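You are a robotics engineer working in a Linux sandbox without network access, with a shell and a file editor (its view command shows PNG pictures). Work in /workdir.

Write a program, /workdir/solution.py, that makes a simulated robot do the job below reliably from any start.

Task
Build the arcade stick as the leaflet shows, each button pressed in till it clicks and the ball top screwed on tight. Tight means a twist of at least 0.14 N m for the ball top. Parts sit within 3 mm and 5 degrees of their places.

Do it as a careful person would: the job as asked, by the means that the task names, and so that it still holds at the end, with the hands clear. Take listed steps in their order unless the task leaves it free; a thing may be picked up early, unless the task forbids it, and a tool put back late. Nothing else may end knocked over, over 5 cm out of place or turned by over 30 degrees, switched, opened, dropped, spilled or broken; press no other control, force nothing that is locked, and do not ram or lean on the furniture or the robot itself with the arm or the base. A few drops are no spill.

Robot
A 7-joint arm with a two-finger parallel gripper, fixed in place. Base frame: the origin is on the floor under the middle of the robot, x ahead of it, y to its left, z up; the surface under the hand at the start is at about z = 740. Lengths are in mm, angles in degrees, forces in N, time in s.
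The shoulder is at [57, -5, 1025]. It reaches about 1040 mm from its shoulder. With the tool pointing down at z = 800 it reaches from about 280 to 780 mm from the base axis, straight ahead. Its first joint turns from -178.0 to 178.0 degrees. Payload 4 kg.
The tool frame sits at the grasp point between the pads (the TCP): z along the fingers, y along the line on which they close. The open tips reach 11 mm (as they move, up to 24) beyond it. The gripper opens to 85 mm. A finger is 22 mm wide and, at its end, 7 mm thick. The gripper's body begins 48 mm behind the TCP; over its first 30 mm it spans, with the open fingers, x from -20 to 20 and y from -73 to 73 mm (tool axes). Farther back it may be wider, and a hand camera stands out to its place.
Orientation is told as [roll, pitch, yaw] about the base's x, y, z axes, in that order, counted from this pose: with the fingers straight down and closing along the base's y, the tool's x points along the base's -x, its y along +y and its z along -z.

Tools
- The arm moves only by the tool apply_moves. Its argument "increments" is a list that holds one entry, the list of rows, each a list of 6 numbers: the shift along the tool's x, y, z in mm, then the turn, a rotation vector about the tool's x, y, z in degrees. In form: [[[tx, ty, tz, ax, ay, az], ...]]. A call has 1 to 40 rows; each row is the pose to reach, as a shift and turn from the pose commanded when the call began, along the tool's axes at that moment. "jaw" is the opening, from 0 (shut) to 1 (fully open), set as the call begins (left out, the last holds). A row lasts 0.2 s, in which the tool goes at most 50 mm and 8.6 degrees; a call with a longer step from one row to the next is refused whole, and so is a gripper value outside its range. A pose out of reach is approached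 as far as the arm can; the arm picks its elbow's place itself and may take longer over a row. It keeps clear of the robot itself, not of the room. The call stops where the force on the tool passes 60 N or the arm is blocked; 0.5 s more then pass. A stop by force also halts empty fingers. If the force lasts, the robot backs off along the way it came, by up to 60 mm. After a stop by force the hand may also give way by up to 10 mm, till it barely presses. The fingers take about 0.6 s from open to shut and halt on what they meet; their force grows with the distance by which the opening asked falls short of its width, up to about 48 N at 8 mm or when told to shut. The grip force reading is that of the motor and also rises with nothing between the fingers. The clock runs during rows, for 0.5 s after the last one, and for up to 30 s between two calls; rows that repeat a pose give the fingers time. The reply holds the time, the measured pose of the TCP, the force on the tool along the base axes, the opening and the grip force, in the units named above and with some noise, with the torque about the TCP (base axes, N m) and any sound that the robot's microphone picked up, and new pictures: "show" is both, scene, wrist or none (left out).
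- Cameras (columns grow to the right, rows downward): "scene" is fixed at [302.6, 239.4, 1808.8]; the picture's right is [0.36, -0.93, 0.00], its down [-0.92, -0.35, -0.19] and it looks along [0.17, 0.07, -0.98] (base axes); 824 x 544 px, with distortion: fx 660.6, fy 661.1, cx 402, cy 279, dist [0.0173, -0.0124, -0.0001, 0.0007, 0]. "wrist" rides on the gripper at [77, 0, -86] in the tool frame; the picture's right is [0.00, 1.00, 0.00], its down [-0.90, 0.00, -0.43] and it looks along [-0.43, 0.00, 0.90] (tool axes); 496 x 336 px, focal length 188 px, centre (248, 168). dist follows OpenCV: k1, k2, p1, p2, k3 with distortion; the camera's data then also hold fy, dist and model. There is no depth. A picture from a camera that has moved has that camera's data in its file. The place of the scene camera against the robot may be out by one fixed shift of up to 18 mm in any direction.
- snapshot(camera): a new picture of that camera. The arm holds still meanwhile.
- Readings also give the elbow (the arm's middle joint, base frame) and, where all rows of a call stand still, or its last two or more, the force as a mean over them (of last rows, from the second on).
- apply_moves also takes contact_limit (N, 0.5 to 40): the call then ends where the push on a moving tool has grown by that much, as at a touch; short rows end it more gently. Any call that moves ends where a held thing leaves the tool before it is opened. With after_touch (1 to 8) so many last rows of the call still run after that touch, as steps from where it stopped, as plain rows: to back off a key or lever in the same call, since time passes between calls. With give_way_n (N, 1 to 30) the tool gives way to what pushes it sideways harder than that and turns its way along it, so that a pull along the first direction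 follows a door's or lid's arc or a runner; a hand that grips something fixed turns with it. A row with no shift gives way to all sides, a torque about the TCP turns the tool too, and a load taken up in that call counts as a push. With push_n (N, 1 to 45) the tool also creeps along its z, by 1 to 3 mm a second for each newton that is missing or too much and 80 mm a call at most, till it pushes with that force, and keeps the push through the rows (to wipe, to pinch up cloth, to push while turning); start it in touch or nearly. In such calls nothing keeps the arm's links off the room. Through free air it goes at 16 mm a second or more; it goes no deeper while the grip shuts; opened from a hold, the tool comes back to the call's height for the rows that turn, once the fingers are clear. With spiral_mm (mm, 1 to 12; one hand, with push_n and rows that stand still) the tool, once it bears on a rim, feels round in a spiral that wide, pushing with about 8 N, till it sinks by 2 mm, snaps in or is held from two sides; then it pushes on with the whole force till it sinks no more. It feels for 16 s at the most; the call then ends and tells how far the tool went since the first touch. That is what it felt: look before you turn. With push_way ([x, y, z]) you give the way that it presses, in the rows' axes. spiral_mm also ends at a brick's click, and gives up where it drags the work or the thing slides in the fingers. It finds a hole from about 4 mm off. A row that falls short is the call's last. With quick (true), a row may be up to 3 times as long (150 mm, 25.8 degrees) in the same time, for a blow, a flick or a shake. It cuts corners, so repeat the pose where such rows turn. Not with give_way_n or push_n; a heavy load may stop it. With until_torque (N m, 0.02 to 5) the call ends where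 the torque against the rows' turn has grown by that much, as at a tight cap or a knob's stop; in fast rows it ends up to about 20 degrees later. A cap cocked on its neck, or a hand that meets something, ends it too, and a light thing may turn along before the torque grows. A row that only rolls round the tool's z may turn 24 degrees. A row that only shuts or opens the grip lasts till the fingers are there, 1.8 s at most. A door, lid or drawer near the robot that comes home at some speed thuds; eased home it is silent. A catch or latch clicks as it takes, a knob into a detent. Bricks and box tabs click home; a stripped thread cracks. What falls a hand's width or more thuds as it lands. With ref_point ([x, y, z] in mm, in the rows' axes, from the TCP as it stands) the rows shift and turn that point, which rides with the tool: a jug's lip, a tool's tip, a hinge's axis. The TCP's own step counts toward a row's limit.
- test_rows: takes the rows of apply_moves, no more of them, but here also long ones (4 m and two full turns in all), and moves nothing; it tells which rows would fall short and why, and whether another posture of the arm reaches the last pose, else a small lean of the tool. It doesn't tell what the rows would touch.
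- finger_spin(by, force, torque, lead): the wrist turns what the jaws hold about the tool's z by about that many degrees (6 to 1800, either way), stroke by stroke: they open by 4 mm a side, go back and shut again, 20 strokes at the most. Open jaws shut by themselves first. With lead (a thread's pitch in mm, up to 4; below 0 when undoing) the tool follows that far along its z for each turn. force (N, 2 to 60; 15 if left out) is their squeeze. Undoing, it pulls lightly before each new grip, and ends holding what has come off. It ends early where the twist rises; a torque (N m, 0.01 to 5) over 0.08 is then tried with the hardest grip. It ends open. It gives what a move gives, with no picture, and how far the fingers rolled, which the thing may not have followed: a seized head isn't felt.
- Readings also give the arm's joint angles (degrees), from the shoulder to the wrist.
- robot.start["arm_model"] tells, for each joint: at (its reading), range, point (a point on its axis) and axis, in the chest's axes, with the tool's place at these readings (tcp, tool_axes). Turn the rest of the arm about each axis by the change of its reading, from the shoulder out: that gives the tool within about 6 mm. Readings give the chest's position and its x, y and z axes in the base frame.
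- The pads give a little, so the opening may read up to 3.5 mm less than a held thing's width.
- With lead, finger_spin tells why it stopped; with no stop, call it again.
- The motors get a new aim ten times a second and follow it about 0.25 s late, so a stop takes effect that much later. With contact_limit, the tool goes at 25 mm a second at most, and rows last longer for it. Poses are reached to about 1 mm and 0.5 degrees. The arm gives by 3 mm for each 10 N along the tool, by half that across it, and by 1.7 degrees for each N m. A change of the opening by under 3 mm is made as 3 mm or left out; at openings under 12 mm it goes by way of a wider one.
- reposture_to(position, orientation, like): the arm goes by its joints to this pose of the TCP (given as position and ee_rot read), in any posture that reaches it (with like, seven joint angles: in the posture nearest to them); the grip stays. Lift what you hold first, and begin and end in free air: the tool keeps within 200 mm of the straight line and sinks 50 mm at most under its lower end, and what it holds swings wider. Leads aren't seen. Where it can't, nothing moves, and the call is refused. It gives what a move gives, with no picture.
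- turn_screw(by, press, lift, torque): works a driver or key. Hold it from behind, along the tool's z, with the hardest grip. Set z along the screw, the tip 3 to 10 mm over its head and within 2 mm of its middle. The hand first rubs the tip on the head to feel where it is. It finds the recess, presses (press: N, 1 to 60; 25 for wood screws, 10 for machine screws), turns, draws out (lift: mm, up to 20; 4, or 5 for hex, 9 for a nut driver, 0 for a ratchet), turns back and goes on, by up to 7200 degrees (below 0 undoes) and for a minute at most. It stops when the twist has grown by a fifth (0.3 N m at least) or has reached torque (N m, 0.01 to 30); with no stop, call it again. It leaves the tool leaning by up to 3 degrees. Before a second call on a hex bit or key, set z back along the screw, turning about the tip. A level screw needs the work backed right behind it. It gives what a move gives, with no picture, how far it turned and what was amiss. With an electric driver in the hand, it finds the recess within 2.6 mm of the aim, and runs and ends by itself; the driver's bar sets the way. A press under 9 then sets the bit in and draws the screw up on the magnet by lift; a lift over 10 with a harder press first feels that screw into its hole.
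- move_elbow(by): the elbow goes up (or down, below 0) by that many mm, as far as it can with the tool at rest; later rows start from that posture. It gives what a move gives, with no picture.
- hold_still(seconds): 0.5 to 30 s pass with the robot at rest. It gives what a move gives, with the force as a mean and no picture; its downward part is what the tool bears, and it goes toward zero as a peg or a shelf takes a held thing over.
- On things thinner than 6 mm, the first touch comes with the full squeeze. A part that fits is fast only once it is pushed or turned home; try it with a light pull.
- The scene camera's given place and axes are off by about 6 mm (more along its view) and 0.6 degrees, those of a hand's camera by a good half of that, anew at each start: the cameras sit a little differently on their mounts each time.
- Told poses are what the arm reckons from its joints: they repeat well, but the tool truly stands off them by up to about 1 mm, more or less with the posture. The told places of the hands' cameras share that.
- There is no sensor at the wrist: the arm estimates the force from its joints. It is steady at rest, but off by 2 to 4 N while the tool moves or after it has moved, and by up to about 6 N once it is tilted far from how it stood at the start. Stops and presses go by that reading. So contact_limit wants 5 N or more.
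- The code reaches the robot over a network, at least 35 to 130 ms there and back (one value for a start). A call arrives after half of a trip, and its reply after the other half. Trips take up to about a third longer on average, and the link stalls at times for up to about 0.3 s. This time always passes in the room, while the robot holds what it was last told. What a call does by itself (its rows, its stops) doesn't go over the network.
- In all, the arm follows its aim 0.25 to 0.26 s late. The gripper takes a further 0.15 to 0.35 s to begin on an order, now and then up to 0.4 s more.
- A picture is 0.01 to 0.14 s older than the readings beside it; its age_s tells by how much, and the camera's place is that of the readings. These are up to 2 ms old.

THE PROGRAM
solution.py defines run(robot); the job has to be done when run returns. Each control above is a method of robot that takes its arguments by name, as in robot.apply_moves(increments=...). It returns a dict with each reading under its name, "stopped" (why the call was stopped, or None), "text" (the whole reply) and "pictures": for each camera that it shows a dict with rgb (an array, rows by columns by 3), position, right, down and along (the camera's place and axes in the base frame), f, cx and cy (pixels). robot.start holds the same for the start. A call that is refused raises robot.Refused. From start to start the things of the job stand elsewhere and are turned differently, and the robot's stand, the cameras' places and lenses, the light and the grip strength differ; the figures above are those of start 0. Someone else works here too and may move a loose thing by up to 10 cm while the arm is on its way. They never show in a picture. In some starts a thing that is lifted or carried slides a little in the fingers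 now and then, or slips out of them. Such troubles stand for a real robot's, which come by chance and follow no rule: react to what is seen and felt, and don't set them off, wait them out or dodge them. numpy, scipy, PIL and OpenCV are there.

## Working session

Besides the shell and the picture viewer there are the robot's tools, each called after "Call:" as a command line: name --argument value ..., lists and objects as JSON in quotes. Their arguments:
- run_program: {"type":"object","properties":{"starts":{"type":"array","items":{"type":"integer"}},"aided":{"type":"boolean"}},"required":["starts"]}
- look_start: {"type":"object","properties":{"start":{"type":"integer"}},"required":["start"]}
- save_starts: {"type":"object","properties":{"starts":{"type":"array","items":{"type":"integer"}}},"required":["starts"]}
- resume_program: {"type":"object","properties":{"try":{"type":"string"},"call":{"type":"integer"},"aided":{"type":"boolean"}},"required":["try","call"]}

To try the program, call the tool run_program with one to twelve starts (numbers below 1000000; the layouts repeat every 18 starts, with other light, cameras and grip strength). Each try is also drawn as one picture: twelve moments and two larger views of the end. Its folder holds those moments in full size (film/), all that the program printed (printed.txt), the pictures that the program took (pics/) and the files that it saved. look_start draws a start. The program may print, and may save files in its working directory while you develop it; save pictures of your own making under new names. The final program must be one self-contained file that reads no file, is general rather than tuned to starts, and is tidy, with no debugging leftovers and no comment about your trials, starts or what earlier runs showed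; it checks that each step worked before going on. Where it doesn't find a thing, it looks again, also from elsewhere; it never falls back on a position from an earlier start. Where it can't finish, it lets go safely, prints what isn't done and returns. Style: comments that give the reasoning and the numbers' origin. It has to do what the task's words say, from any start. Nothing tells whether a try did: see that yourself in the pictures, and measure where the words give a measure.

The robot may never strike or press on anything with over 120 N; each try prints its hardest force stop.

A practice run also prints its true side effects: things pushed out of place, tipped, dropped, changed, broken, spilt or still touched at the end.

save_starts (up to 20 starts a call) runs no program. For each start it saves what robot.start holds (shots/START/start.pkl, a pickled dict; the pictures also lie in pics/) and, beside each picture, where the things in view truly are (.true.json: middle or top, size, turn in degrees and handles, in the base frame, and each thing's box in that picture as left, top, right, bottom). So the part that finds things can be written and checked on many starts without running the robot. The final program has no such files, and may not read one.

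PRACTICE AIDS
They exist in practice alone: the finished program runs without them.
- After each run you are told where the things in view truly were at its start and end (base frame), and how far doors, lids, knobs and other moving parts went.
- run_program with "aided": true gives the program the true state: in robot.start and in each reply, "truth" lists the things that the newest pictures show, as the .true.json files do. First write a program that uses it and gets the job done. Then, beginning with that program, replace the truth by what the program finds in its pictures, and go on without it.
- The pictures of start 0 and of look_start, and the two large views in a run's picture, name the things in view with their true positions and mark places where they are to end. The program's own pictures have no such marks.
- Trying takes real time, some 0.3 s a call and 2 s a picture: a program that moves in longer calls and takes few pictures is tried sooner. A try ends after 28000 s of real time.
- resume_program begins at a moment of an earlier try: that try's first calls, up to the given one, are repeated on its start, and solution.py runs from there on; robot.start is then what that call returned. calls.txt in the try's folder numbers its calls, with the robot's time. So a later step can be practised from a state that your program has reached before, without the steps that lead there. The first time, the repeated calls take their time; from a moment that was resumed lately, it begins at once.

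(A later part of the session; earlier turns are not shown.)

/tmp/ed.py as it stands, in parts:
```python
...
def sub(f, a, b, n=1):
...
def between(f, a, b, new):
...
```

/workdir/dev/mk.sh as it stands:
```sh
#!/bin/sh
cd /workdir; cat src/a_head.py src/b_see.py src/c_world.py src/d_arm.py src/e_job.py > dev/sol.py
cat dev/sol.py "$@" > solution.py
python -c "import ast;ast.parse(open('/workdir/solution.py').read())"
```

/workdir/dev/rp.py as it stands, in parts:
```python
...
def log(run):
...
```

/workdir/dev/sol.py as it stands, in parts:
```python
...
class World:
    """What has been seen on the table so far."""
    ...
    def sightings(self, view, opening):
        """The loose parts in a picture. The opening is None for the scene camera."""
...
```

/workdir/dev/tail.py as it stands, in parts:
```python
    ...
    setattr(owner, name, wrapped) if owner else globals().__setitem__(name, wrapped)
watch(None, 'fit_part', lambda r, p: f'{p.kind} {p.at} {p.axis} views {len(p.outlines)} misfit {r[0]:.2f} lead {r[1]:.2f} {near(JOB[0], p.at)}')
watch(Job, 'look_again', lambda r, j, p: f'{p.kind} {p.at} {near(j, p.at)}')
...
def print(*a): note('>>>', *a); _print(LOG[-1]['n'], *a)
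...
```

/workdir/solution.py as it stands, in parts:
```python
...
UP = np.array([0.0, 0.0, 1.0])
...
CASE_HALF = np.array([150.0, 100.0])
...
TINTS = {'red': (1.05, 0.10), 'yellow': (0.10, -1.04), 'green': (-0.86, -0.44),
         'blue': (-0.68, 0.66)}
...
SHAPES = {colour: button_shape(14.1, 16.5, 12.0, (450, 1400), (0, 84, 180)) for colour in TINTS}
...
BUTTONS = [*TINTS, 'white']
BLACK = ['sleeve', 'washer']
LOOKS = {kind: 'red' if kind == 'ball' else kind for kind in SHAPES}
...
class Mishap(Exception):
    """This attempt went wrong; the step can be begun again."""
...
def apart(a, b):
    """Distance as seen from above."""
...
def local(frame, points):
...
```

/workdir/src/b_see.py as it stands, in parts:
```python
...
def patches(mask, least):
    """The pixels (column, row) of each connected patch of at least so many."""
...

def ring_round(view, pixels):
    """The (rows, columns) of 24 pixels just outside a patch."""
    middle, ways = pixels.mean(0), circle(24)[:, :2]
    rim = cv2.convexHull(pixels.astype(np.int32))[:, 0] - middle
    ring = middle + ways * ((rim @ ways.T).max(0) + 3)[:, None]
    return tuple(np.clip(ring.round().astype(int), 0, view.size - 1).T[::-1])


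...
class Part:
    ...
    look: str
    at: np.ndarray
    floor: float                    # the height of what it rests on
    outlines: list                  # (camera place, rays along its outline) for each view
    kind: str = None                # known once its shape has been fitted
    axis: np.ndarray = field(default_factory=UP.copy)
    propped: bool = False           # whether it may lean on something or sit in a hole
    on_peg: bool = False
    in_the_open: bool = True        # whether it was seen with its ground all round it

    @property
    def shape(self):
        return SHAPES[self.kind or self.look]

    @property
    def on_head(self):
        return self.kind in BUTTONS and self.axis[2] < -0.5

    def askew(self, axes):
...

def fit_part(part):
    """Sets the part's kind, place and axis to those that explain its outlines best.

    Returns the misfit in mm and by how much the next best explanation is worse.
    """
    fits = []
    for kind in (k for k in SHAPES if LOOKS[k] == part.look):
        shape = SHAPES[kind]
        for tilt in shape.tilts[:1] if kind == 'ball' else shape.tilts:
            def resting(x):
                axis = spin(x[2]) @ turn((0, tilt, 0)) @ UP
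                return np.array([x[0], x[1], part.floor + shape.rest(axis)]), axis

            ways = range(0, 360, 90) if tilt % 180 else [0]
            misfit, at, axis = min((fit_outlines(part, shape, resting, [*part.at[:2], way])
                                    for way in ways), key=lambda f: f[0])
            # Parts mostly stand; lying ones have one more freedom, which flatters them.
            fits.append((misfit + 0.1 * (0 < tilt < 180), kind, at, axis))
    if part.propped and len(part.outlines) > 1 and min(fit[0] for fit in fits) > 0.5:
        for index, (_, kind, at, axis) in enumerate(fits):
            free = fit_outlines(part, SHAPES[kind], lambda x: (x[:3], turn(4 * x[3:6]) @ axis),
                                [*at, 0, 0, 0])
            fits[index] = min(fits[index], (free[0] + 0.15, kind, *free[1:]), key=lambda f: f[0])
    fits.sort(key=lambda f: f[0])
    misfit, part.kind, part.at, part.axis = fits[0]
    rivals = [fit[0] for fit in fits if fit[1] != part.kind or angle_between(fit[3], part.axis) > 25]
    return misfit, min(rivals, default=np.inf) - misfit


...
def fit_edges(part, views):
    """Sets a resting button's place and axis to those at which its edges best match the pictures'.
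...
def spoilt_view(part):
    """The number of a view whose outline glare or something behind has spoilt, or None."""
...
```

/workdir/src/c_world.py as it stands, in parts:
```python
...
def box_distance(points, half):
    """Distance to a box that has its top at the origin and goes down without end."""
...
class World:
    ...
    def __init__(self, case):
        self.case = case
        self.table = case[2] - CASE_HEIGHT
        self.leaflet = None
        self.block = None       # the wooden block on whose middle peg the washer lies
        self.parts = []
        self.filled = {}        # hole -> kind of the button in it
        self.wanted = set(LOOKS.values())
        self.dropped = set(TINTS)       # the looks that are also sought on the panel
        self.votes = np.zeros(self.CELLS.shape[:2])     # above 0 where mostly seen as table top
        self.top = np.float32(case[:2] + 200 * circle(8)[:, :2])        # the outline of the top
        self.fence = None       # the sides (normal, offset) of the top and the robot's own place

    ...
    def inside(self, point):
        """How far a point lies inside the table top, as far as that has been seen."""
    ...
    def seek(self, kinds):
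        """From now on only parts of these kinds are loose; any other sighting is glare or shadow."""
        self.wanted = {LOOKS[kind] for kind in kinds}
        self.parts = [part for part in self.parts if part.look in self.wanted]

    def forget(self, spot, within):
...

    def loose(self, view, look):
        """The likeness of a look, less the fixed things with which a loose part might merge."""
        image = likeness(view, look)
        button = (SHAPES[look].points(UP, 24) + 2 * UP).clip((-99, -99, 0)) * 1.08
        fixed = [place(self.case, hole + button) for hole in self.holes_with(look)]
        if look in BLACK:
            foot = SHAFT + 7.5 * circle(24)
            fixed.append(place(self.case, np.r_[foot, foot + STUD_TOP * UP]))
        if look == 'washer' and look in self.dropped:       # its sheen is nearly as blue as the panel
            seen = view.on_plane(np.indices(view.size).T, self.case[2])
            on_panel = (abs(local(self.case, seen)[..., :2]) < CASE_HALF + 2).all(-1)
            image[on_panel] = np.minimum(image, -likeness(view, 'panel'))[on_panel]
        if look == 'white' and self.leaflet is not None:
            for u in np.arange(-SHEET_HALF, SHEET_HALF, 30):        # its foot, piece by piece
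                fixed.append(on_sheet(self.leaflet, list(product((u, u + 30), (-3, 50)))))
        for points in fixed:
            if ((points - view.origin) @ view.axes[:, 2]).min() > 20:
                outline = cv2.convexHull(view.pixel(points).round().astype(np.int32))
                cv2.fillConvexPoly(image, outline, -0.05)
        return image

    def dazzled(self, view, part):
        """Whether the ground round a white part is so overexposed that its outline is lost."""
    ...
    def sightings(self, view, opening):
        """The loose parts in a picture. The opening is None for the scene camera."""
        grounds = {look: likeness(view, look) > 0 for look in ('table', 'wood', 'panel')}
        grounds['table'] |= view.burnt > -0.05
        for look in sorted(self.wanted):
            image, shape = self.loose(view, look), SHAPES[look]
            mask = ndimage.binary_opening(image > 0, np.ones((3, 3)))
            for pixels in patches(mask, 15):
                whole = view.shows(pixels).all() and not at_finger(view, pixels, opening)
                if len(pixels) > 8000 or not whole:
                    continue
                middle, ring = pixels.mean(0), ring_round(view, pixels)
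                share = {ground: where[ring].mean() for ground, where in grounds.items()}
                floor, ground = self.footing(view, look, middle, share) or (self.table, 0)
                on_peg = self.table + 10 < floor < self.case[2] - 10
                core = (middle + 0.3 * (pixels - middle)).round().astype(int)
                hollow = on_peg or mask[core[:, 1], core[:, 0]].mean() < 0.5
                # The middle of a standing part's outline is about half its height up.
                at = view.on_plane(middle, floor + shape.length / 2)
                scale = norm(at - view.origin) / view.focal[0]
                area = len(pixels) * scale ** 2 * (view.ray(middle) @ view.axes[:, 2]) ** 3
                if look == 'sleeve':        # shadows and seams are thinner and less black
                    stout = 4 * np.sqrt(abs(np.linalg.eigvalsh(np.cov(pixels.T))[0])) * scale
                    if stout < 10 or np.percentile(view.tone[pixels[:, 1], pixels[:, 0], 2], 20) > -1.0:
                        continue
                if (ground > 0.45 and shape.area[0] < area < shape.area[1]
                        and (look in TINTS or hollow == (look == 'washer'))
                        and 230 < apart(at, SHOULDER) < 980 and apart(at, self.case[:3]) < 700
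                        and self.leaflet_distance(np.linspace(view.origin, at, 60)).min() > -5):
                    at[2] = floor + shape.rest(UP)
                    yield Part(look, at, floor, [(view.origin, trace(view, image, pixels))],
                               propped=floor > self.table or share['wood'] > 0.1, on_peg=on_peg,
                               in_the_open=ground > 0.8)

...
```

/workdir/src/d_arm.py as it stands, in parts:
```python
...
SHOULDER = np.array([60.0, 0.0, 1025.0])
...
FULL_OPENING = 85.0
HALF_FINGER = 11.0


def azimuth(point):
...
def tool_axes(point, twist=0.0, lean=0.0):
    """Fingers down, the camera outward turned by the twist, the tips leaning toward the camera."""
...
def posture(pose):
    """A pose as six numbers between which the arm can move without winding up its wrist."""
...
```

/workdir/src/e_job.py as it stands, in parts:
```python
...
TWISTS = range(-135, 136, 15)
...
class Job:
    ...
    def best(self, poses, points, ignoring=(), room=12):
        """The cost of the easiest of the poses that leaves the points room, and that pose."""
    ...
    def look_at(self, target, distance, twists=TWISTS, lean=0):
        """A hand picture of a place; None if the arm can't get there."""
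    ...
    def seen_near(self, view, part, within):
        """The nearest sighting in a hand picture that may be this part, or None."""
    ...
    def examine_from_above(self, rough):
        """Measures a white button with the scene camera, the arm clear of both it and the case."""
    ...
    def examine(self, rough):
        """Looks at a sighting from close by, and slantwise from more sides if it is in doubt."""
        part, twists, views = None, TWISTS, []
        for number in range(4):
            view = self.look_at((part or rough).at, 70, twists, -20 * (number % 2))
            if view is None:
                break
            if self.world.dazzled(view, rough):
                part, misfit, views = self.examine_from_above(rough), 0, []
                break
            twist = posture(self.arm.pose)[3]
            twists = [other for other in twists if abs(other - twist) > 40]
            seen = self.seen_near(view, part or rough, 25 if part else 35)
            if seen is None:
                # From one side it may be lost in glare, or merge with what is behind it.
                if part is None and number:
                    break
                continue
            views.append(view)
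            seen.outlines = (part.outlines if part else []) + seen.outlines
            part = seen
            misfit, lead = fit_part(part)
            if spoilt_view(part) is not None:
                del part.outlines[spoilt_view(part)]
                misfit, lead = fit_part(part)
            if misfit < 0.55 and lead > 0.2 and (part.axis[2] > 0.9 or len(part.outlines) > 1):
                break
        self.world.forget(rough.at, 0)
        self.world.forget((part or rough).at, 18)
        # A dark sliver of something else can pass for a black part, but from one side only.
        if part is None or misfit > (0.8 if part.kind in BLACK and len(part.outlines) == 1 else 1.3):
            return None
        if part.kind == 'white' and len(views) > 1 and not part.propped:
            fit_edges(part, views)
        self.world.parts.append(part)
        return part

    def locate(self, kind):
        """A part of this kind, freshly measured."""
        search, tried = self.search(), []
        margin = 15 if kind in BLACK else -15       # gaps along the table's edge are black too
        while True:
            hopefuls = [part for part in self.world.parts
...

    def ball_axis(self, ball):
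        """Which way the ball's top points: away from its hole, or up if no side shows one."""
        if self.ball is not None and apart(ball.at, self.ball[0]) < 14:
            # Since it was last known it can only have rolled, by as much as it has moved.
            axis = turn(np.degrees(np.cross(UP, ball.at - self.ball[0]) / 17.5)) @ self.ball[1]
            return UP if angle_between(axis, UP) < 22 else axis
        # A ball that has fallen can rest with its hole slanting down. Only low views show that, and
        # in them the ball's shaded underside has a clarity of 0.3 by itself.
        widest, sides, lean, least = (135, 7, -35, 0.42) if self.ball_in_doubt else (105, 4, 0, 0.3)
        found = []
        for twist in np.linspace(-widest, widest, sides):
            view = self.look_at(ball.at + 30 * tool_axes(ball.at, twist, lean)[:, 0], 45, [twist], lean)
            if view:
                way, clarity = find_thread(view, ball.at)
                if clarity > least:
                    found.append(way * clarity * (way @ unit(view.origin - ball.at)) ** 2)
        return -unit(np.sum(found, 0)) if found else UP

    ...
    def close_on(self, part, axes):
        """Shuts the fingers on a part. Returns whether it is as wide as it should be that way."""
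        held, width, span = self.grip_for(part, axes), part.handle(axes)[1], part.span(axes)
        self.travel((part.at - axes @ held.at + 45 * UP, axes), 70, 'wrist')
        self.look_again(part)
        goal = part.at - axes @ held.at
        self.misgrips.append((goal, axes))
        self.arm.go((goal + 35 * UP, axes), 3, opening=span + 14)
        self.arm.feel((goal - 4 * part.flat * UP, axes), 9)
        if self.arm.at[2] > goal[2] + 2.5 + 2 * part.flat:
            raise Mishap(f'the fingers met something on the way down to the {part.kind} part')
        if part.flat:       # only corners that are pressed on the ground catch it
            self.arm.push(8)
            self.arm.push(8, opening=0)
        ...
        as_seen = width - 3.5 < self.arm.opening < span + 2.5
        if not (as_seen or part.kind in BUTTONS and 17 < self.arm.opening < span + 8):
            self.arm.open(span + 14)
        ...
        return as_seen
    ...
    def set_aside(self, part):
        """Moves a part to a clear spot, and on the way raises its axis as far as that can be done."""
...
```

```bash
cd /workdir && cat > /tmp/e4.py <<'EOF'
import sys; sys.path.insert(0,'/tmp')
from ed import *
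sub('b_see.py', '''def ring_round(view, pixels):''', '''def halves(pixels):
    """The two halves of a patch that has a waist, as parts have that touch; else nothing."""
    along = pixels @ np.linalg.eigh(np.cov(pixels.T))[1][:, 1]
    widths, steps = np.histogram(along, 13)
    waist = 4 + widths[4:9].argmin()
    if widths[waist] > 0.8 * min(widths[:waist].max(), widths[waist:].max()):
        return []
    before = along < steps[waist:waist + 2].mean()
    return [pixels[before], pixels[~before]]


def ring_round(view, pixels):''')
sub('c_world.py', '''            for pixels in patches(mask, 15):
                whole =''', '''            waiting = list(patches(mask, 15))
            while waiting:
                pixels = waiting.pop()
                whole =''')
sub('c_world.py', '''                if look == 'sleeve':        # shadows''', '''                if look in BUTTONS and 1 < area / shape.area[1] < 2:
                    waiting += halves(pixels)
                if look == 'sleeve':        # shadows''')
sub('c_world.py', '230 < apart(at, SHOULDER) < 980', '190 < apart(at, SHOULDER) < 980')
sub('c_world.py', '''    def loose(self, view, look):''', '''    def hides(self, eye, spot):
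        """Whether the case would cover some of a part at this spot."""
        gaps = box_distance(local(self.case, np.linspace(spot, eye, 30)), CASE_HALF)
        return gaps.min() < min(gaps[0] - 2, 15)

    def loose(self, view, look):''')
sub('c_world.py', '''        self.wanted = set(LOOKS.values())
''', '''        self.wanted = set(SHAPES)       # the kinds of part that are still loose
''')
sub('c_world.py', '''        self.wanted = {LOOKS[kind] for kind in kinds}
        self.parts = [part for part in self.parts if part.look in self.wanted]
''', '''        self.wanted = set(kinds)
        self.parts = [part for part in self.parts if part.look in map(LOOKS.get, kinds)]
''')
sub('c_world.py', "for look in sorted(self.wanted):", "for look in sorted(set(map(LOOKS.get, self.wanted))):")
sub('b_see.py', '''def fit_part(part):
    """Sets the part's kind, place and axis to those that explain its outlines best.
''', '''def fit_part(part, kinds):
    """Sets the part's kind, place and axis to those that explain its outlines best.
''')
sub('b_see.py', "for kind in (k for k in SHAPES if LOOKS[k] == part.look):", "for kind in sorted(k for k in kinds if LOOKS[k] == part.look):")
sub('b_see.py', '''    in_the_open: bool = True        # whether it was seen with its ground all round it
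''', '''    in_the_open: bool = True        # whether it was seen with its ground all round it
    puzzling: bool = False          # whether a close look has left its shape in doubt
''')
sub('d_arm.py', '''HALF_FINGER = 11.0
''', '''HALF_FINGER = 11.0
CAMERA = np.array([77.0, 0.0, -86.0])       # in the tool frame
''')
between('e_job.py', '''        part, twists, views = None, TWISTS, []''', '''    def ball_axis(self, ball):''', '''        part, twists, views = None, TWISTS, []
        for number in range(4):
            at, lean = (part or rough).at, -20 * (number % 2)
            free = [twist for twist in twists
                    if not self.world.hides(at + tool_axes(at, twist, lean) @ (CAMERA - 70 * UP), at)]
            view = self.look_at(at, 70, free, lean) or not part and self.look_at(at, 70, twists, lean)
            if not view:
                break
            if self.world.dazzled(view, rough):
                part, misfit, views = self.examine_from_above(rough), 0, []
                break
            twist = posture(self.arm.pose)[3]
            twists = [other for other in twists if abs(other - twist) > 40]
            seen = self.seen_near(view, part or rough, 25 if part else 35)
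            if seen is None:
                # From one side it may be lost in glare, or merge with what is behind it.
                if part is None and number:
                    break
                continue
            views.append(view)
            seen.outlines = (part.outlines if part else []) + seen.outlines
            part = seen
            misfit, lead = fit_part(part, self.world.wanted)
            if spoilt_view(part) is not None:
                del part.outlines[spoilt_view(part)]
                misfit, lead = fit_part(part, self.world.wanted)
            part.puzzling = part.look in TINTS and (misfit > 1.3 or lead < 0.1)
            if misfit < 0.55 and lead > 0.2 and (part.axis[2] > 0.9 or len(part.outlines) > 1):
                break
        self.world.forget(rough.at, 0)
        self.world.forget((part or rough).at, 18)
        # A dark sliver of something else can pass for a black part, but from one side only.
        fits = part and misfit < (0.8 if part.kind in BLACK and len(part.outlines) == 1 else 1.3)
        if fits and part.kind == 'white' and len(views) > 1 and not part.propped:
            fit_edges(part, views)
        if fits or part and part.puzzling:
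            self.world.parts.append(part)
        return part if fits else None

    def locate(self, kind):
        """A part of this kind, freshly measured."""
        search, tried = self.search(), []
        margin = 15 if kind in BLACK else -15       # gaps along the table's edge are black too
        while True:
            alike = [part for part in self.world.parts
                     if part.look == LOOKS[kind] and self.world.inside(part.at) > margin]
            hopefuls = [part for part in alike if (part.kind in (kind, None) or part.puzzling)
                        and sum(apart(part.at, spot) < 15 for spot in tried) < 2]
            if hopefuls:
                rough = min(hopefuls, key=lambda part: (part.kind != kind, not part.in_the_open,
                                                        apart(part.at, self.world.case[:3])))
                tried.append(rough.at)
                part = self.examine(rough)
                if part and part.kind == kind:
                    return part
            elif next(search, 'over') == 'over':
                break
        # Nothing else on the table is so coloured, so what puzzles is a part; in the open it won't.
        puzzle = next((part for part in alike if part.puzzling), None)
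        if puzzle:
            self.set_aside(puzzle)
        raise Mishap(f'no {kind} part is to be seen')

''')
sub('e_job.py', "if not (as_seen or part.kind in BUTTONS and 17 < self.arm.opening < span + 8):", "if not (as_seen or part.look in BUTTONS and 17 < self.arm.opening < span + 8):")
EOF
cat /tmp/ed.py; python /tmp/e4.py && sh dev/mk.sh && awk 'length>105{print FILENAME": "FNR": "length}' solution.py; grep -n "def ball_axis" -B3 -A3 src/e_job.py
```

```text
import re
def sub(f, a, b, n=1):
    s = open('/workdir/src/' + f).read()
    assert s.count(a) >= 1, (f, a)
    assert n != 1 or s.count(a) == 1, (f, a, s.count(a))
    open('/workdir/src/' + f, 'w').write(s.replace(a, b))
def between(f, a, b, new):
    s = open('/workdir/src/' + f).read()
    i = s.index(a); j = s.index(b, i) if b else len(s)
    open('/workdir/src/' + f, 'w').write(s[:i] + new + s[j:])
303-            self.set_aside(puzzle)
304-        raise Mishap(f'no {kind} part is to be seen')
305-
306:    def ball_axis(self, ball):
307-        """Which way the ball's top points: away from its hole, or up if no side shows one."""
308-        if self.ball is not None and apart(ball.at, self.ball[0]) < 14:
309-            # Since it was last known it can only have rolled, by as much as it has moved.
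```

```bash
cd /workdir && sed -i "s/watch(None, 'fit_part', lambda r, p: /watch(None, 'fit_edges', lambda r, p, v: f'{p.at} {p.axis} {near(JOB[0], p.at)}')\nwatch(None, 'fit_part', lambda r, p, k: /" dev/tail.py && cat > /tmp/s2.py <<'EOF'
from rp import *
def go(run,ns,P,kinds):
    L=log(run); P=np.array(P,float)
    for n in ns:
        d=L[n]
        for cam in d.get('pictures',{}):
            v=view(d,cam); s=d['state']; w=World(s['case']); w.leaflet=s['leaflet']; w.filled=s['filled']; w.block=s['block']; w.dropped=s['dropped']; w.wanted=set(kinds)
            for p in w.sightings(v,None if cam=='scene' else 85):
                if apart(p.at,P)<50:
                    m,l=fit_part(p,kinds); print(run,n,cam,p.kind,p.at,p.axis,round(m,2),round(l,2),'hidden' if w.hides(v.origin,P) else '')
go('045_233',range(153,160),(687,293,752),['yellow'])
go('045_224',[229,231,268],(281,-38,756),['green'])
go('045_232',range(361,365),(606,445,756),['red','ball'])
go('045_231',range(512,517),(446,498,757),['ball'])
EOF
./py /tmp/s2.py
```

```text
045_233 154 wrist yellow [672.4 300.9 755.2] [0.  1.  0.1] 1.49 0.05 hidden
045_233 154 wrist yellow [705.1 294.  757.7] [0. 0. 1.] 0.45 0.24 hidden
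045_233 155 wrist yellow [670.6 293.  757.7] [0. 0. 1.] 0.55 0.06 
045_233 155 wrist yellow [705.7 293.6 757.7] [0. 0. 1.] 0.39 0.13 
045_233 156 wrist yellow [704.4 293.2 757.7] [0. 0. 1.] 0.37 0.22 
045_233 156 wrist yellow [675.7 286.9 755.2] [ 0.8 -0.6  0.1] 0.49 0.12 
045_233 157 wrist yellow [669.8 293.1 757.7] [0. 0. 1.] 0.52 0.01 
045_233 157 wrist yellow [705.2 293.8 757.7] [0. 0. 1.] 0.4 0.22 
045_233 158 wrist yellow [704.1 293.3 757.7] [0. 0. 1.] 0.54 0.12 
045_233 158 wrist yellow [667.8 294.3 757.7] [0. 0. 1.] 0.42 0.18 
045_233 159 scene yellow [679.7 311.  755.2] [0.1 1.  0.1] 1.57 0.05 
045_224 229 wrist green [284.2 -35.  756.2] [0.9 0.5 0.1] 0.68 0.12 
045_224 268 wrist green [274.7 -34.8 758.8] [0. 0. 1.] 0.65 0.08 
045_232 361 wrist red [599.4 441.4 756.5] [-0.9 -0.4  0.1] 0.47 0.17 
045_232 363 wrist red [599.8 442.  756.5] [-0.9 -0.4  0.1] 0.66 0.17 
045_232 364 wrist red [610.6 444.8 745.4] [ 0. -0. -1.] 0.66 0.05 
045_231 512 wrist ball [445.9 497.8 755.8] [0. 0. 1.] 0.43 inf 
045_231 513 wrist ball [448.5 494.9 755.8] [0. 0. 1.] 0.49 inf 
045_231 514 wrist ball [443.8 499.6 755.8] [0. 0. 1.] 1.04 inf hidden
045_231 516 wrist ball [449.9 496.7 755.8] [0. 0. 1.] 0.41 inf 
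```

```bash
cd /workdir && sh dev/mk.sh dev/tail.py dev/drop2.py
```

```text
(no output)
```

Call:
run_program --starts '[224,231,232,233,234,235,236,237]' --aided true

```text
start 224: the program ran to its end; ended at 1055 s after 469 calls; force stops 0; side effects: as button on the floor; picture: runs/046_start224/film.png
truly, at the start (base frame, mm): arcade stick case middle [480.0, -80.0, 784.0], turned -90.0 degrees; shaft sleeve middle [596.0, 129.0, 753.0], turned 23.0 degrees; dust washer middle [473.0, 187.0, 762.0], turned -79.0 degrees; red button middle [556.0, -388.0, 752.0], turned -153.0 degrees; yellow button middle [394.0, -386.0, 752.0], turned -160.0 degrees; green button middle [330.0, -417.0, 752.0], turned 160.0 degrees; blue button middle [357.0, -502.0, 752.0], turned 114.0 degrees; green button middle [474.0, -295.0, 752.0], turned -71.0 degrees; blue button middle [482.0, -472.0, 752.0], turned 37.0 degrees; red button middle [624.0, -149.0, 752.0], turned -104.0 degrees; yellow button middle [335.0, -188.0, 752.0], turned 107.0 degrees; white button middle [649.0, -50.0, 752.0], turned -19.0 degrees; white button middle [688.0, 195.0, 752.0], turned -60.0 degrees; white button middle [351.0, 252.0, 752.0], turned 104.0 degrees; ball top middle [325.0, 137.0, 757.0], turned -101.0 degrees
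truly, at the end (base frame, mm): arcade stick case middle [480.0, -80.0, 784.0], turned -90.0 degrees; shaft sleeve middle [596.0, 129.0, 753.0], turned 23.0 degrees; dust washer middle [473.0, 187.0, 762.0], turned -79.0 degrees; red button middle [556.0, -388.0, 752.0], turned -153.0 degrees; yellow button middle [394.0, -386.0, 752.0], turned -160.0 degrees; green button middle [271.0, 522.0, 15.0], turned 45.0 degrees; blue button middle [357.0, -502.0, 752.0], turned 114.0 degrees; green button middle [498.0, -143.0, 787.0], turned 139.0 degrees; blue button middle [492.0, -181.0, 787.0], turned 9.0 degrees; red button middle [484.0, -68.0, 787.0], turned -99.0 degrees; yellow button middle [498.0, -105.0, 787.0], turned 70.0 degrees; white button middle [552.0, -105.0, 787.0], turned 174.0 degrees; white button middle [552.0, -143.0, 787.0], turned 114.0 degrees; white button middle [552.0, -181.0, 787.0], turned 11.0 degrees; ball top middle [325.0, 137.0, 757.0], turned -101.0 degrees; peg block middle [473.0, 187.0, 752.0], turned -79.0 degrees
21 button 1 (white): INJECTED drop at [-171.1  -30.4    3.5]
54 button 2 (white): INJECTED drop at [ 98.2 123.4   4.7]
82 button 2 (white): the fingers missed the white part
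185 button 6 (green): INJECTED drop at [ -58.2 -120.1   -1.2]
274 button 8 (green): INJECTED drop at [  84.4 -127.2    2.5]
306 button 8 (green): no green part is to be seen
333 button 8 (green): no green part is to be seen
360 button 8 (green): no green part is to be seen
387 button 8 (green): no green part is to be seen
413 button 8 (green): no green part is to be seen
440 button 8 (green): no green part is to be seen
467 button 8 (green): no green part is to be seen
467 Stopped: button 8 (green) failed 8 times.
469 Not done: button 8 (green), button 9 (blue), button 10 (red), button 11 (yellow), the sleeve, the washer, the ball top.

start 231: the program ran to its end; ended at 1428 s after 598 calls; force stops 0; side effects: none; picture: runs/046_start231/film.png
truly, at the start (base frame, mm): arcade stick case middle [537.0, 354.0, 784.0], turned -45.0 degrees; shaft sleeve middle [261.0, 463.0, 753.0], turned 74.0 degrees; dust washer middle [389.0, 586.0, 762.0], turned -48.0 degrees; red button middle [572.0, 100.0, 752.0], turned 102.0 degrees; yellow button middle [778.0, 229.0, 752.0], turned -118.0 degrees; green button middle [756.0, 109.0, 752.0], turned -132.0 degrees; blue button middle [590.0, 523.0, 752.0], turned 82.0 degrees; green button middle [669.0, 35.0, 752.0], turned 36.0 degrees; blue button middle [637.0, 138.0, 752.0], turned -1.0 degrees; red button middle [796.0, -17.0, 752.0], turned -54.0 degrees; yellow button middle [863.0, 74.0, 752.0], turned 53.0 degrees; white button middle [316.0, 512.0, 752.0], turned 137.0 degrees; white button middle [538.0, 617.0, 752.0], turned 119.0 degrees; white button middle [422.0, 716.0, 752.0], turned -57.0 degrees; ball top middle [232.0, 646.0, 757.0], turned 13.0 degrees
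truly, at the end (base frame, mm): arcade stick case middle [537.0, 354.0, 784.0], turned -45.0 degrees; shaft sleeve middle [643.0, 215.0, 746.0], turned 166.0 degrees; dust washer middle [388.0, 586.0, 762.0], turned -48.0 degrees; red button middle [532.0, 365.0, 787.0], turned 136.0 degrees; yellow button middle [568.0, 349.0, 787.0], turned -131.0 degrees; green button middle [595.0, 322.0, 787.0], turned -170.0 degrees; blue button middle [617.0, 291.0, 787.0], turned 11.0 degrees; green button middle [502.0, 335.0, 787.0], turned 61.0 degrees; blue button middle [538.0, 319.0, 787.0], turned -77.0 degrees; red button middle [565.0, 292.0, 787.0], turned 38.0 degrees; yellow button middle [588.0, 261.0, 787.0], turned 34.0 degrees; white button middle [660.0, 333.0, 787.0], turned 125.0 degrees; white button middle [606.0, 387.0, 787.0], turned 95.0 degrees; white button middle [633.0, 360.0, 787.0], turned -59.0 degrees; ball top middle [232.0, 646.0, 757.0], turned 13.0 degrees; peg block middle [388.0, 587.0, 752.0], turned -48.0 degrees
33 button 2 (white): INJECTED drop at [-35.1 124.2  -1.9]
73 button 2 (white): the white part has moved
98 button 3 (white): the white part has moved
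106 button 3 (white): the white part has moved
114 button 3 (white): the white part has moved
122 button 3 (white): the white part has moved
130 button 3 (white): the white part has moved
168 button 3 (white): INJECTED drop at [-176.2   59.    -1. ]
323 button 9 (blue): INJECTED drop at [176.3 -20.6   0.8]
396 the sleeve: INJECTED drop at [174.1 -34.1  -1.6]
441 the sleeve: no sleeve part is to be seen
464 the sleeve: no sleeve part is to be seen
491 the sleeve: no sleeve part is to be seen
517 the sleeve: no sleeve part is to be seen
539 the sleeve: no sleeve part is to be seen
569 the sleeve: no sleeve part is to be seen
596 the sleeve: no sleeve part is to be seen
596 Stopped: the sleeve failed 8 times.
598 Not done: the sleeve, the washer, the ball top.

start 232: the program ran to its end; ended at 1333 s after 573 calls; force stops 0; side effects: as button on the floor; picture: runs/046_start232/film.png
truly, at the start (base frame, mm): arcade stick case middle [446.0, 408.0, 784.0], turned -33.0 degrees; shaft sleeve middle [111.0, 680.0, 753.0], turned 174.0 degrees; dust washer middle [262.0, 686.0, 762.0], turned -56.0 degrees; red button middle [526.0, 194.0, 752.0], turned -13.0 degrees; yellow button middle [572.0, 142.0, 752.0], turned 123.0 degrees; green button middle [626.0, 495.0, 752.0], turned -34.0 degrees; blue button middle [704.0, 227.0, 752.0], turned 129.0 degrees; green button middle [643.0, 92.0, 752.0], turned -32.0 degrees; blue button middle [708.0, 71.0, 752.0], turned 70.0 degrees; red button middle [669.0, 281.0, 752.0], turned 86.0 degrees; yellow button middle [618.0, 192.0, 752.0], turned 103.0 degrees; white button middle [243.0, 544.0, 752.0], turned 32.0 degrees; white button middle [357.0, 723.0, 752.0], turned 23.0 degrees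; white button middle [200.0, 604.0, 752.0], turned -50.0 degrees; ball top middle [139.0, 545.0, 757.0], turned -69.0 degrees
truly, at the end (base frame, mm): 
54 button 3 (white): INJECTED drop at [171.1  75.   -0.8]
143 button 5 (yellow): INJECTED drop at [  64.2 -126.4    3.9]
191 button 7 (blue): INJECTED drop at [-169.8  -79.9   -7.6]
244 button 8 (green): INJECTED drop at [171.8  42.8  -2.2]
273 button 9 (blue): INJECTED drop at [-172.4   34.6   -3.1]
339 button 10 (red): INJECTED drop at [115.2 124.8   0.3]
411 button 11 (yellow): no yellow part is to be seen
438 button 11 (yellow): no yellow part is to be seen
461 button 11 (yellow): no yellow part is to be seen
484 button 11 (yellow): no yellow part is to be seen
506 button 11 (yellow): no yellow part is to be seen
527 button 11 (yellow): no yellow part is to be seen
549 button 11 (yellow): no yellow part is to be seen
570 button 11 (yellow): no yellow part is to be seen
570 Stopped: button 11 (yellow) failed 8 times.
573 Not done: button 11 (yellow), the sleeve, the washer, the ball top.

start 233: the program ran to its end; ended at 1331 s after 483 calls; force stops 0; side effects: none; picture: runs/046_start233/film.png
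truly, at the start (base frame, mm): arcade stick case middle [502.0, 389.0, 784.0], turned -45.0 degrees; shaft sleeve middle [157.0, 520.0, 753.0], turned 163.0 degrees; dust washer middle [271.0, 565.0, 762.0], turned -12.0 degrees; red button middle [801.0, 127.0, 752.0], turned 177.0 degrees; yellow button middle [506.0, 191.0, 752.0], turned -148.0 degrees; green button middle [767.0, 196.0, 752.0], turned -172.0 degrees; blue button middle [639.0, 221.0, 752.0], turned -103.0 degrees; green button middle [791.0, 324.0, 752.0], turned -40.0 degrees; blue button middle [688.0, 154.0, 752.0], turned -4.0 degrees; red button middle [770.0, 59.0, 752.0], turned -87.0 degrees; yellow button middle [697.0, 298.0, 752.0], turned 57.0 degrees; white button middle [407.0, 262.0, 752.0], turned -129.0 degrees; white button middle [413.0, 656.0, 752.0], turned 105.0 degrees; white button middle [204.0, 457.0, 752.0], turned -44.0 degrees; ball top middle [193.0, 705.0, 757.0], turned -79.0 degrees; peg block middle [271.0, 565.0, 752.0], turned -12.0 degrees
truly, at the end (base frame, mm): arcade stick case middle [501.0, 383.0, 784.0], turned -46.0 degrees; shaft sleeve middle [428.0, 439.0, 805.0], turned 127.0 degrees; dust washer middle [429.0, 439.0, 793.0], turned -28.0 degrees; red button middle [496.0, 394.0, 787.0], turned 64.0 degrees; yellow button middle [532.0, 377.0, 787.0], turned -46.0 degrees; green button middle [466.0, 365.0, 787.0], turned 89.0 degrees; blue button middle [581.0, 319.0, 787.0], turned -64.0 degrees; green button middle [558.0, 350.0, 787.0], turned -79.0 degrees; blue button middle [502.0, 348.0, 787.0], turned -2.0 degrees; red button middle [528.0, 321.0, 787.0], turned 142.0 degrees; yellow button middle [551.0, 289.0, 787.0], turned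 89.0 degrees; white button middle [570.0, 415.0, 787.0], turned -126.0 degrees; white button middle [597.0, 388.0, 787.0], turned 31.0 degrees; white button middle [623.0, 361.0, 787.0], turned -130.0 degrees; ball top middle [428.0, 440.0, 836.0], turned -101.0 degrees; leaflet middle [688.0, 652.0, 873.0], turned -56.0 degrees
20 button 1 (white): INJECTED drop at [-172.6  -19.5    2.3]
127 button 4 (red): INJECTED drop at [175.2 -64.8  -1.4]
195 button 5 (yellow): INJECTED drop at [171.7  60.2  -3.4]
244 button 7 (blue): INJECTED drop at [-170.8   66.4   -1.4]
296 button 8 (green): INJECTED drop at [176.6  33.    1. ]
367 button 10 (red): INJECTED drop at [174.6  44.6   3.1]
400 button 11 (yellow): INJECTED drop at [169.1 -18.7  -0.8]
483 The arcade stick is built.

start 234: the program ran to its end; ended at 1209 s after 442 calls; force stops 0; side effects: none; picture: runs/046_start234/film.png
truly, at the start (base frame, mm): arcade stick case middle [431.0, 389.0, 784.0], turned -45.0 degrees; shaft sleeve middle [300.0, 571.0, 753.0], turned -16.0 degrees; dust washer middle [200.0, 605.0, 762.0], turned -34.0 degrees; red button middle [649.0, 252.0, 752.0], turned -152.0 degrees; yellow button middle [598.0, 150.0, 752.0], turned -161.0 degrees; green button middle [300.0, 298.0, 752.0], turned -178.0 degrees; blue button middle [610.0, 430.0, 752.0], turned -131.0 degrees; green button middle [710.0, 65.0, 752.0], turned 45.0 degrees; blue button middle [562.0, 228.0, 752.0], turned 105.0 degrees; red button middle [662.0, 90.0, 752.0], turned 37.0 degrees; yellow button middle [480.0, 170.0, 752.0], turned -42.0 degrees; white button middle [64.0, 520.0, 752.0], turned -131.0 degrees; white button middle [358.0, 666.0, 752.0], turned -122.0 degrees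; white button middle [227.0, 373.0, 752.0], turned -79.0 degrees; ball top middle [267.0, 697.0, 757.0], turned -1.0 degrees
truly, at the end (base frame, mm): arcade stick case middle [431.0, 387.0, 784.0], turned -46.0 degrees; shaft sleeve middle [358.0, 445.0, 805.0], turned -22.0 degrees; dust washer middle [358.0, 445.0, 793.0], turned -50.0 degrees; red button middle [426.0, 399.0, 787.0], turned -120.0 degrees; yellow button middle [480.0, 294.0, 787.0], turned -83.0 degrees; green button middle [488.0, 355.0, 787.0], turned 111.0 degrees; blue button middle [510.0, 324.0, 787.0], turned 168.0 degrees; green button middle [395.0, 370.0, 787.0], turned 94.0 degrees; blue button middle [431.0, 353.0, 787.0], turned -61.0 degrees; red button middle [458.0, 326.0, 787.0], turned 27.0 degrees; yellow button middle [461.0, 382.0, 787.0], turned -102.0 degrees; white button middle [553.0, 366.0, 787.0], turned 126.0 degrees; white button middle [527.0, 393.0, 787.0], turned 167.0 degrees; white button middle [500.0, 420.0, 787.0], turned -109.0 degrees; ball top middle [358.0, 445.0, 836.0], turned -26.0 degrees; peg block middle [200.0, 605.0, 752.0], turned -34.0 degrees
36 button 2 (white): INJECTED drop at [  38.5 -121.5   -7.4]
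176 button 9 (blue): INJECTED drop at [-173.5  -24.3   -2.9]
324 the ball top: INJECTED drop at [-170.8  -28.3   -5.1]
341 RAKED ball [-190.3  -32.2  -35.5] tilt 121
442 The arcade stick is built.

start 235: the program ran to its end; ended at 1586 s after 609 calls; force stops 0; side effects: none; picture: runs/046_start235/film.png
truly, at the start (base frame, mm): arcade stick case middle [431.0, 531.0, 784.0], turned -45.0 degrees; shaft sleeve middle [279.0, 863.0, 753.0], turned 99.0 degrees; dust washer middle [249.0, 799.0, 762.0], turned -42.0 degrees; red button middle [530.0, 641.0, 752.0], turned -122.0 degrees; yellow button middle [281.0, 447.0, 752.0], turned 67.0 degrees; green button middle [643.0, 247.0, 752.0], turned -95.0 degrees; blue button middle [662.0, 384.0, 752.0], turned -124.0 degrees; green button middle [691.0, 294.0, 752.0], turned -126.0 degrees; blue button middle [500.0, 264.0, 752.0], turned 87.0 degrees; red button middle [540.0, 350.0, 752.0], turned -85.0 degrees; yellow button middle [608.0, 418.0, 752.0], turned 4.0 degrees; white button middle [263.0, 655.0, 752.0], turned 40.0 degrees; white button middle [228.0, 612.0, 752.0], turned -154.0 degrees; white button middle [433.0, 792.0, 752.0], turned 94.0 degrees; ball top middle [200.0, 721.0, 757.0], turned 53.0 degrees
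truly, at the end (base frame, mm): arcade stick case middle [431.0, 531.0, 784.0], turned -45.0 degrees; shaft sleeve middle [358.0, 587.0, 805.0], turned -177.0 degrees; dust washer middle [357.0, 587.0, 793.0], turned -57.0 degrees; red button middle [426.0, 542.0, 787.0], turned -115.0 degrees; yellow button middle [462.0, 526.0, 787.0], turned 14.0 degrees; green button middle [396.0, 512.0, 787.0], turned -64.0 degrees; blue button middle [511.0, 468.0, 787.0], turned -56.0 degrees; green button middle [489.0, 499.0, 787.0], turned -47.0 degrees; blue button middle [432.0, 496.0, 787.0], turned -42.0 degrees; red button middle [459.0, 469.0, 787.0], turned 91.0 degrees; yellow button middle [481.0, 438.0, 787.0], turned -81.0 degrees; white button middle [500.0, 564.0, 787.0], turned -16.0 degrees; white button middle [527.0, 537.0, 787.0], turned -154.0 degrees; white button middle [554.0, 510.0, 787.0], turned 58.0 degrees; ball top middle [358.0, 587.0, 836.0], turned 31.0 degrees; leaflet middle [687.0, 777.0, 873.0], turned -36.0 degrees
69 button 3 (white): INJECTED drop at [ -45.2 -125.     0.2]
151 button 5 (yellow): INJECTED drop at [177.5  40.6  -6.6]
230 button 7 (blue): INJECTED drop at [-171.7    3.9   -0.7]
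278 button 9 (blue): INJECTED drop at [-65.8 123.3   2.4]
313 button 9 (blue): the part slipped out of the fingers
381 button 10 (red): INJECTED drop at [173.1 -47.3  -4.9]
448 button 11 (yellow): INJECTED drop at [-109.8  126.5    4.8]
514 the sleeve: INJECTED drop at [-173.3   68.9    2. ]
528 RAKED sleeve [-169.9   93.7  -45.6] tilt 90
609 The arcade stick is built.

start 236: the program ran to its end; ended at 1400 s after 515 calls; force stops 0; side effects: none; picture: runs/046_start236/film.png
truly, at the start (base frame, mm): arcade stick case middle [396.0, 424.0, 784.0], turned -45.0 degrees; shaft sleeve middle [336.0, 680.0, 753.0], turned 63.0 degrees; dust washer middle [224.0, 656.0, 762.0], turned -57.0 degrees; red button middle [590.0, 181.0, 752.0], turned 6.0 degrees; yellow button middle [717.0, 305.0, 752.0], turned -6.0 degrees; green button middle [627.0, 389.0, 752.0], turned 152.0 degrees; blue button middle [499.0, 530.0, 752.0], turned -158.0 degrees; green button middle [520.0, 202.0, 752.0], turned -92.0 degrees; blue button middle [735.0, 234.0, 752.0], turned 69.0 degrees; red button middle [601.0, 321.0, 752.0], turned 8.0 degrees; yellow button middle [494.0, 101.0, 752.0], turned -139.0 degrees; white button middle [342.0, 273.0, 752.0], turned -165.0 degrees; white button middle [291.0, 322.0, 752.0], turned 108.0 degrees; white button middle [66.0, 543.0, 752.0], turned 172.0 degrees; ball top middle [119.0, 730.0, 757.0], turned -35.0 degrees
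truly, at the end (base frame, mm): arcade stick case middle [396.0, 425.0, 784.0], turned -45.0 degrees; dust washer middle [323.0, 481.0, 793.0], turned -73.0 degrees; red button middle [423.0, 363.0, 787.0], turned 2.0 degrees; yellow button middle [446.0, 332.0, 787.0], turned 61.0 degrees; green button middle [453.0, 393.0, 787.0], turned 101.0 degrees; blue button middle [476.0, 362.0, 787.0], turned -104.0 degrees; green button middle [360.0, 406.0, 787.0], turned -63.0 degrees; blue button middle [397.0, 390.0, 787.0], turned 50.0 degrees; red button middle [390.0, 436.0, 787.0], turned 37.0 degrees; yellow button middle [426.0, 420.0, 787.0], turned -154.0 degrees; white button middle [491.0, 431.0, 787.0], turned 13.0 degrees; white button middle [464.0, 458.0, 787.0], turned 107.0 degrees; white button middle [518.0, 404.0, 787.0], turned -139.0 degrees; ball top middle [322.0, 481.0, 836.0], turned -165.0 degrees; peg block middle [224.0, 656.0, 752.0], turned -57.0 degrees; leaflet middle [556.0, 736.0, 873.0], turned -38.0 degrees
18 button 1 (white): INJECTED drop at [-169.2   61.6    1.7]
56 button 2 (white): INJECTED drop at [-169.3  -17.2    2.4]
180 button 3 (white): INJECTED drop at [-174.6   69.7   -6.7]
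250 button 6 (green): INJECTED drop at [169.7  -7.5  -3.3]
336 button 10 (red): INJECTED drop at [169.1 -65.   -4. ]
350 RAKED red [157.7 -61.4 -35.4] tilt 84
446 the ball top: INJECTED drop at [171.7  36.5  -4.7]
464 RAKED ball [163.3 112.7 -35.5] tilt 138
515 The arcade stick is built.

start 237: the program ran to its end; ended at 1186 s after 440 calls; force stops 0; side effects: none; picture: runs/046_start237/film.png
truly, at the start (base frame, mm): arcade stick case middle [499.0, 374.0, 784.0], turned 128.0 degrees; shaft sleeve middle [237.0, 693.0, 753.0], turned 21.0 degrees; dust washer middle [312.0, 602.0, 762.0], turned -40.0 degrees; red button middle [615.0, 207.0, 752.0], turned -107.0 degrees; yellow button middle [686.0, 183.0, 752.0], turned -124.0 degrees; green button middle [594.0, 112.0, 752.0], turned -73.0 degrees; blue button middle [644.0, 70.0, 752.0], turned -3.0 degrees; green button middle [429.0, 201.0, 752.0], turned 112.0 degrees; blue button middle [773.0, 153.0, 752.0], turned 6.0 degrees; red button middle [580.0, 3.0, 752.0], turned -77.0 degrees; yellow button middle [665.0, 253.0, 752.0], turned 88.0 degrees; white button middle [190.0, 604.0, 752.0], turned 37.0 degrees; white button middle [336.0, 278.0, 752.0], turned -34.0 degrees; white button middle [194.0, 529.0, 752.0], turned 58.0 degrees; ball top middle [255.0, 385.0, 757.0], turned -38.0 degrees
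truly, at the end (base frame, mm): arcade stick case middle [499.0, 374.0, 784.0], turned 128.0 degrees; dust washer middle [566.0, 309.0, 793.0], turned -78.0 degrees; red button middle [503.0, 362.0, 787.0], turned -37.0 degrees; yellow button middle [460.0, 472.0, 787.0], turned -4.0 degrees; green button middle [536.0, 388.0, 787.0], turned -159.0 degrees; blue button middle [427.0, 446.0, 787.0], turned 80.0 degrees; green button middle [446.0, 412.0, 787.0], turned -173.0 degrees; blue button middle [502.0, 408.0, 787.0], turned -5.0 degrees; red button middle [479.0, 438.0, 787.0], turned -15.0 degrees; yellow button middle [469.0, 382.0, 787.0], turned 104.0 degrees; white button middle [404.0, 379.0, 787.0], turned -127.0 degrees; white button middle [380.0, 409.0, 787.0], turned 15.0 degrees; white button middle [427.0, 349.0, 787.0], turned 19.0 degrees; ball top middle [565.0, 309.0, 836.0], turned -31.0 degrees; leaflet middle [743.0, 472.0, 873.0], turned -44.0 degrees; peg block middle [312.0, 602.0, 752.0], turned -40.0 degrees
10 button 1 (white): the white part is no longer where it was
39 button 2 (white): INJECTED drop at [177.4 -53.6   3. ]
163 button 8 (green): INJECTED drop at [-169.2    1.1   -5.1]
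337 the ball top: INJECTED drop at [-116.7 -127.     4.5]
349 RAKED ball [ -76.2 -118.3  -35.5] tilt 0
354 RAKED ball [ -87.2 -118.   -35.5] tilt 0
359 RAKED ball [-101.8 -117.7  -35.5] tilt 0
364 RAKED ball [-117.3 -116.6  -35.5] tilt 0
411 the ball top: the ball part could not be made ready
440 The arcade stick is built.
```

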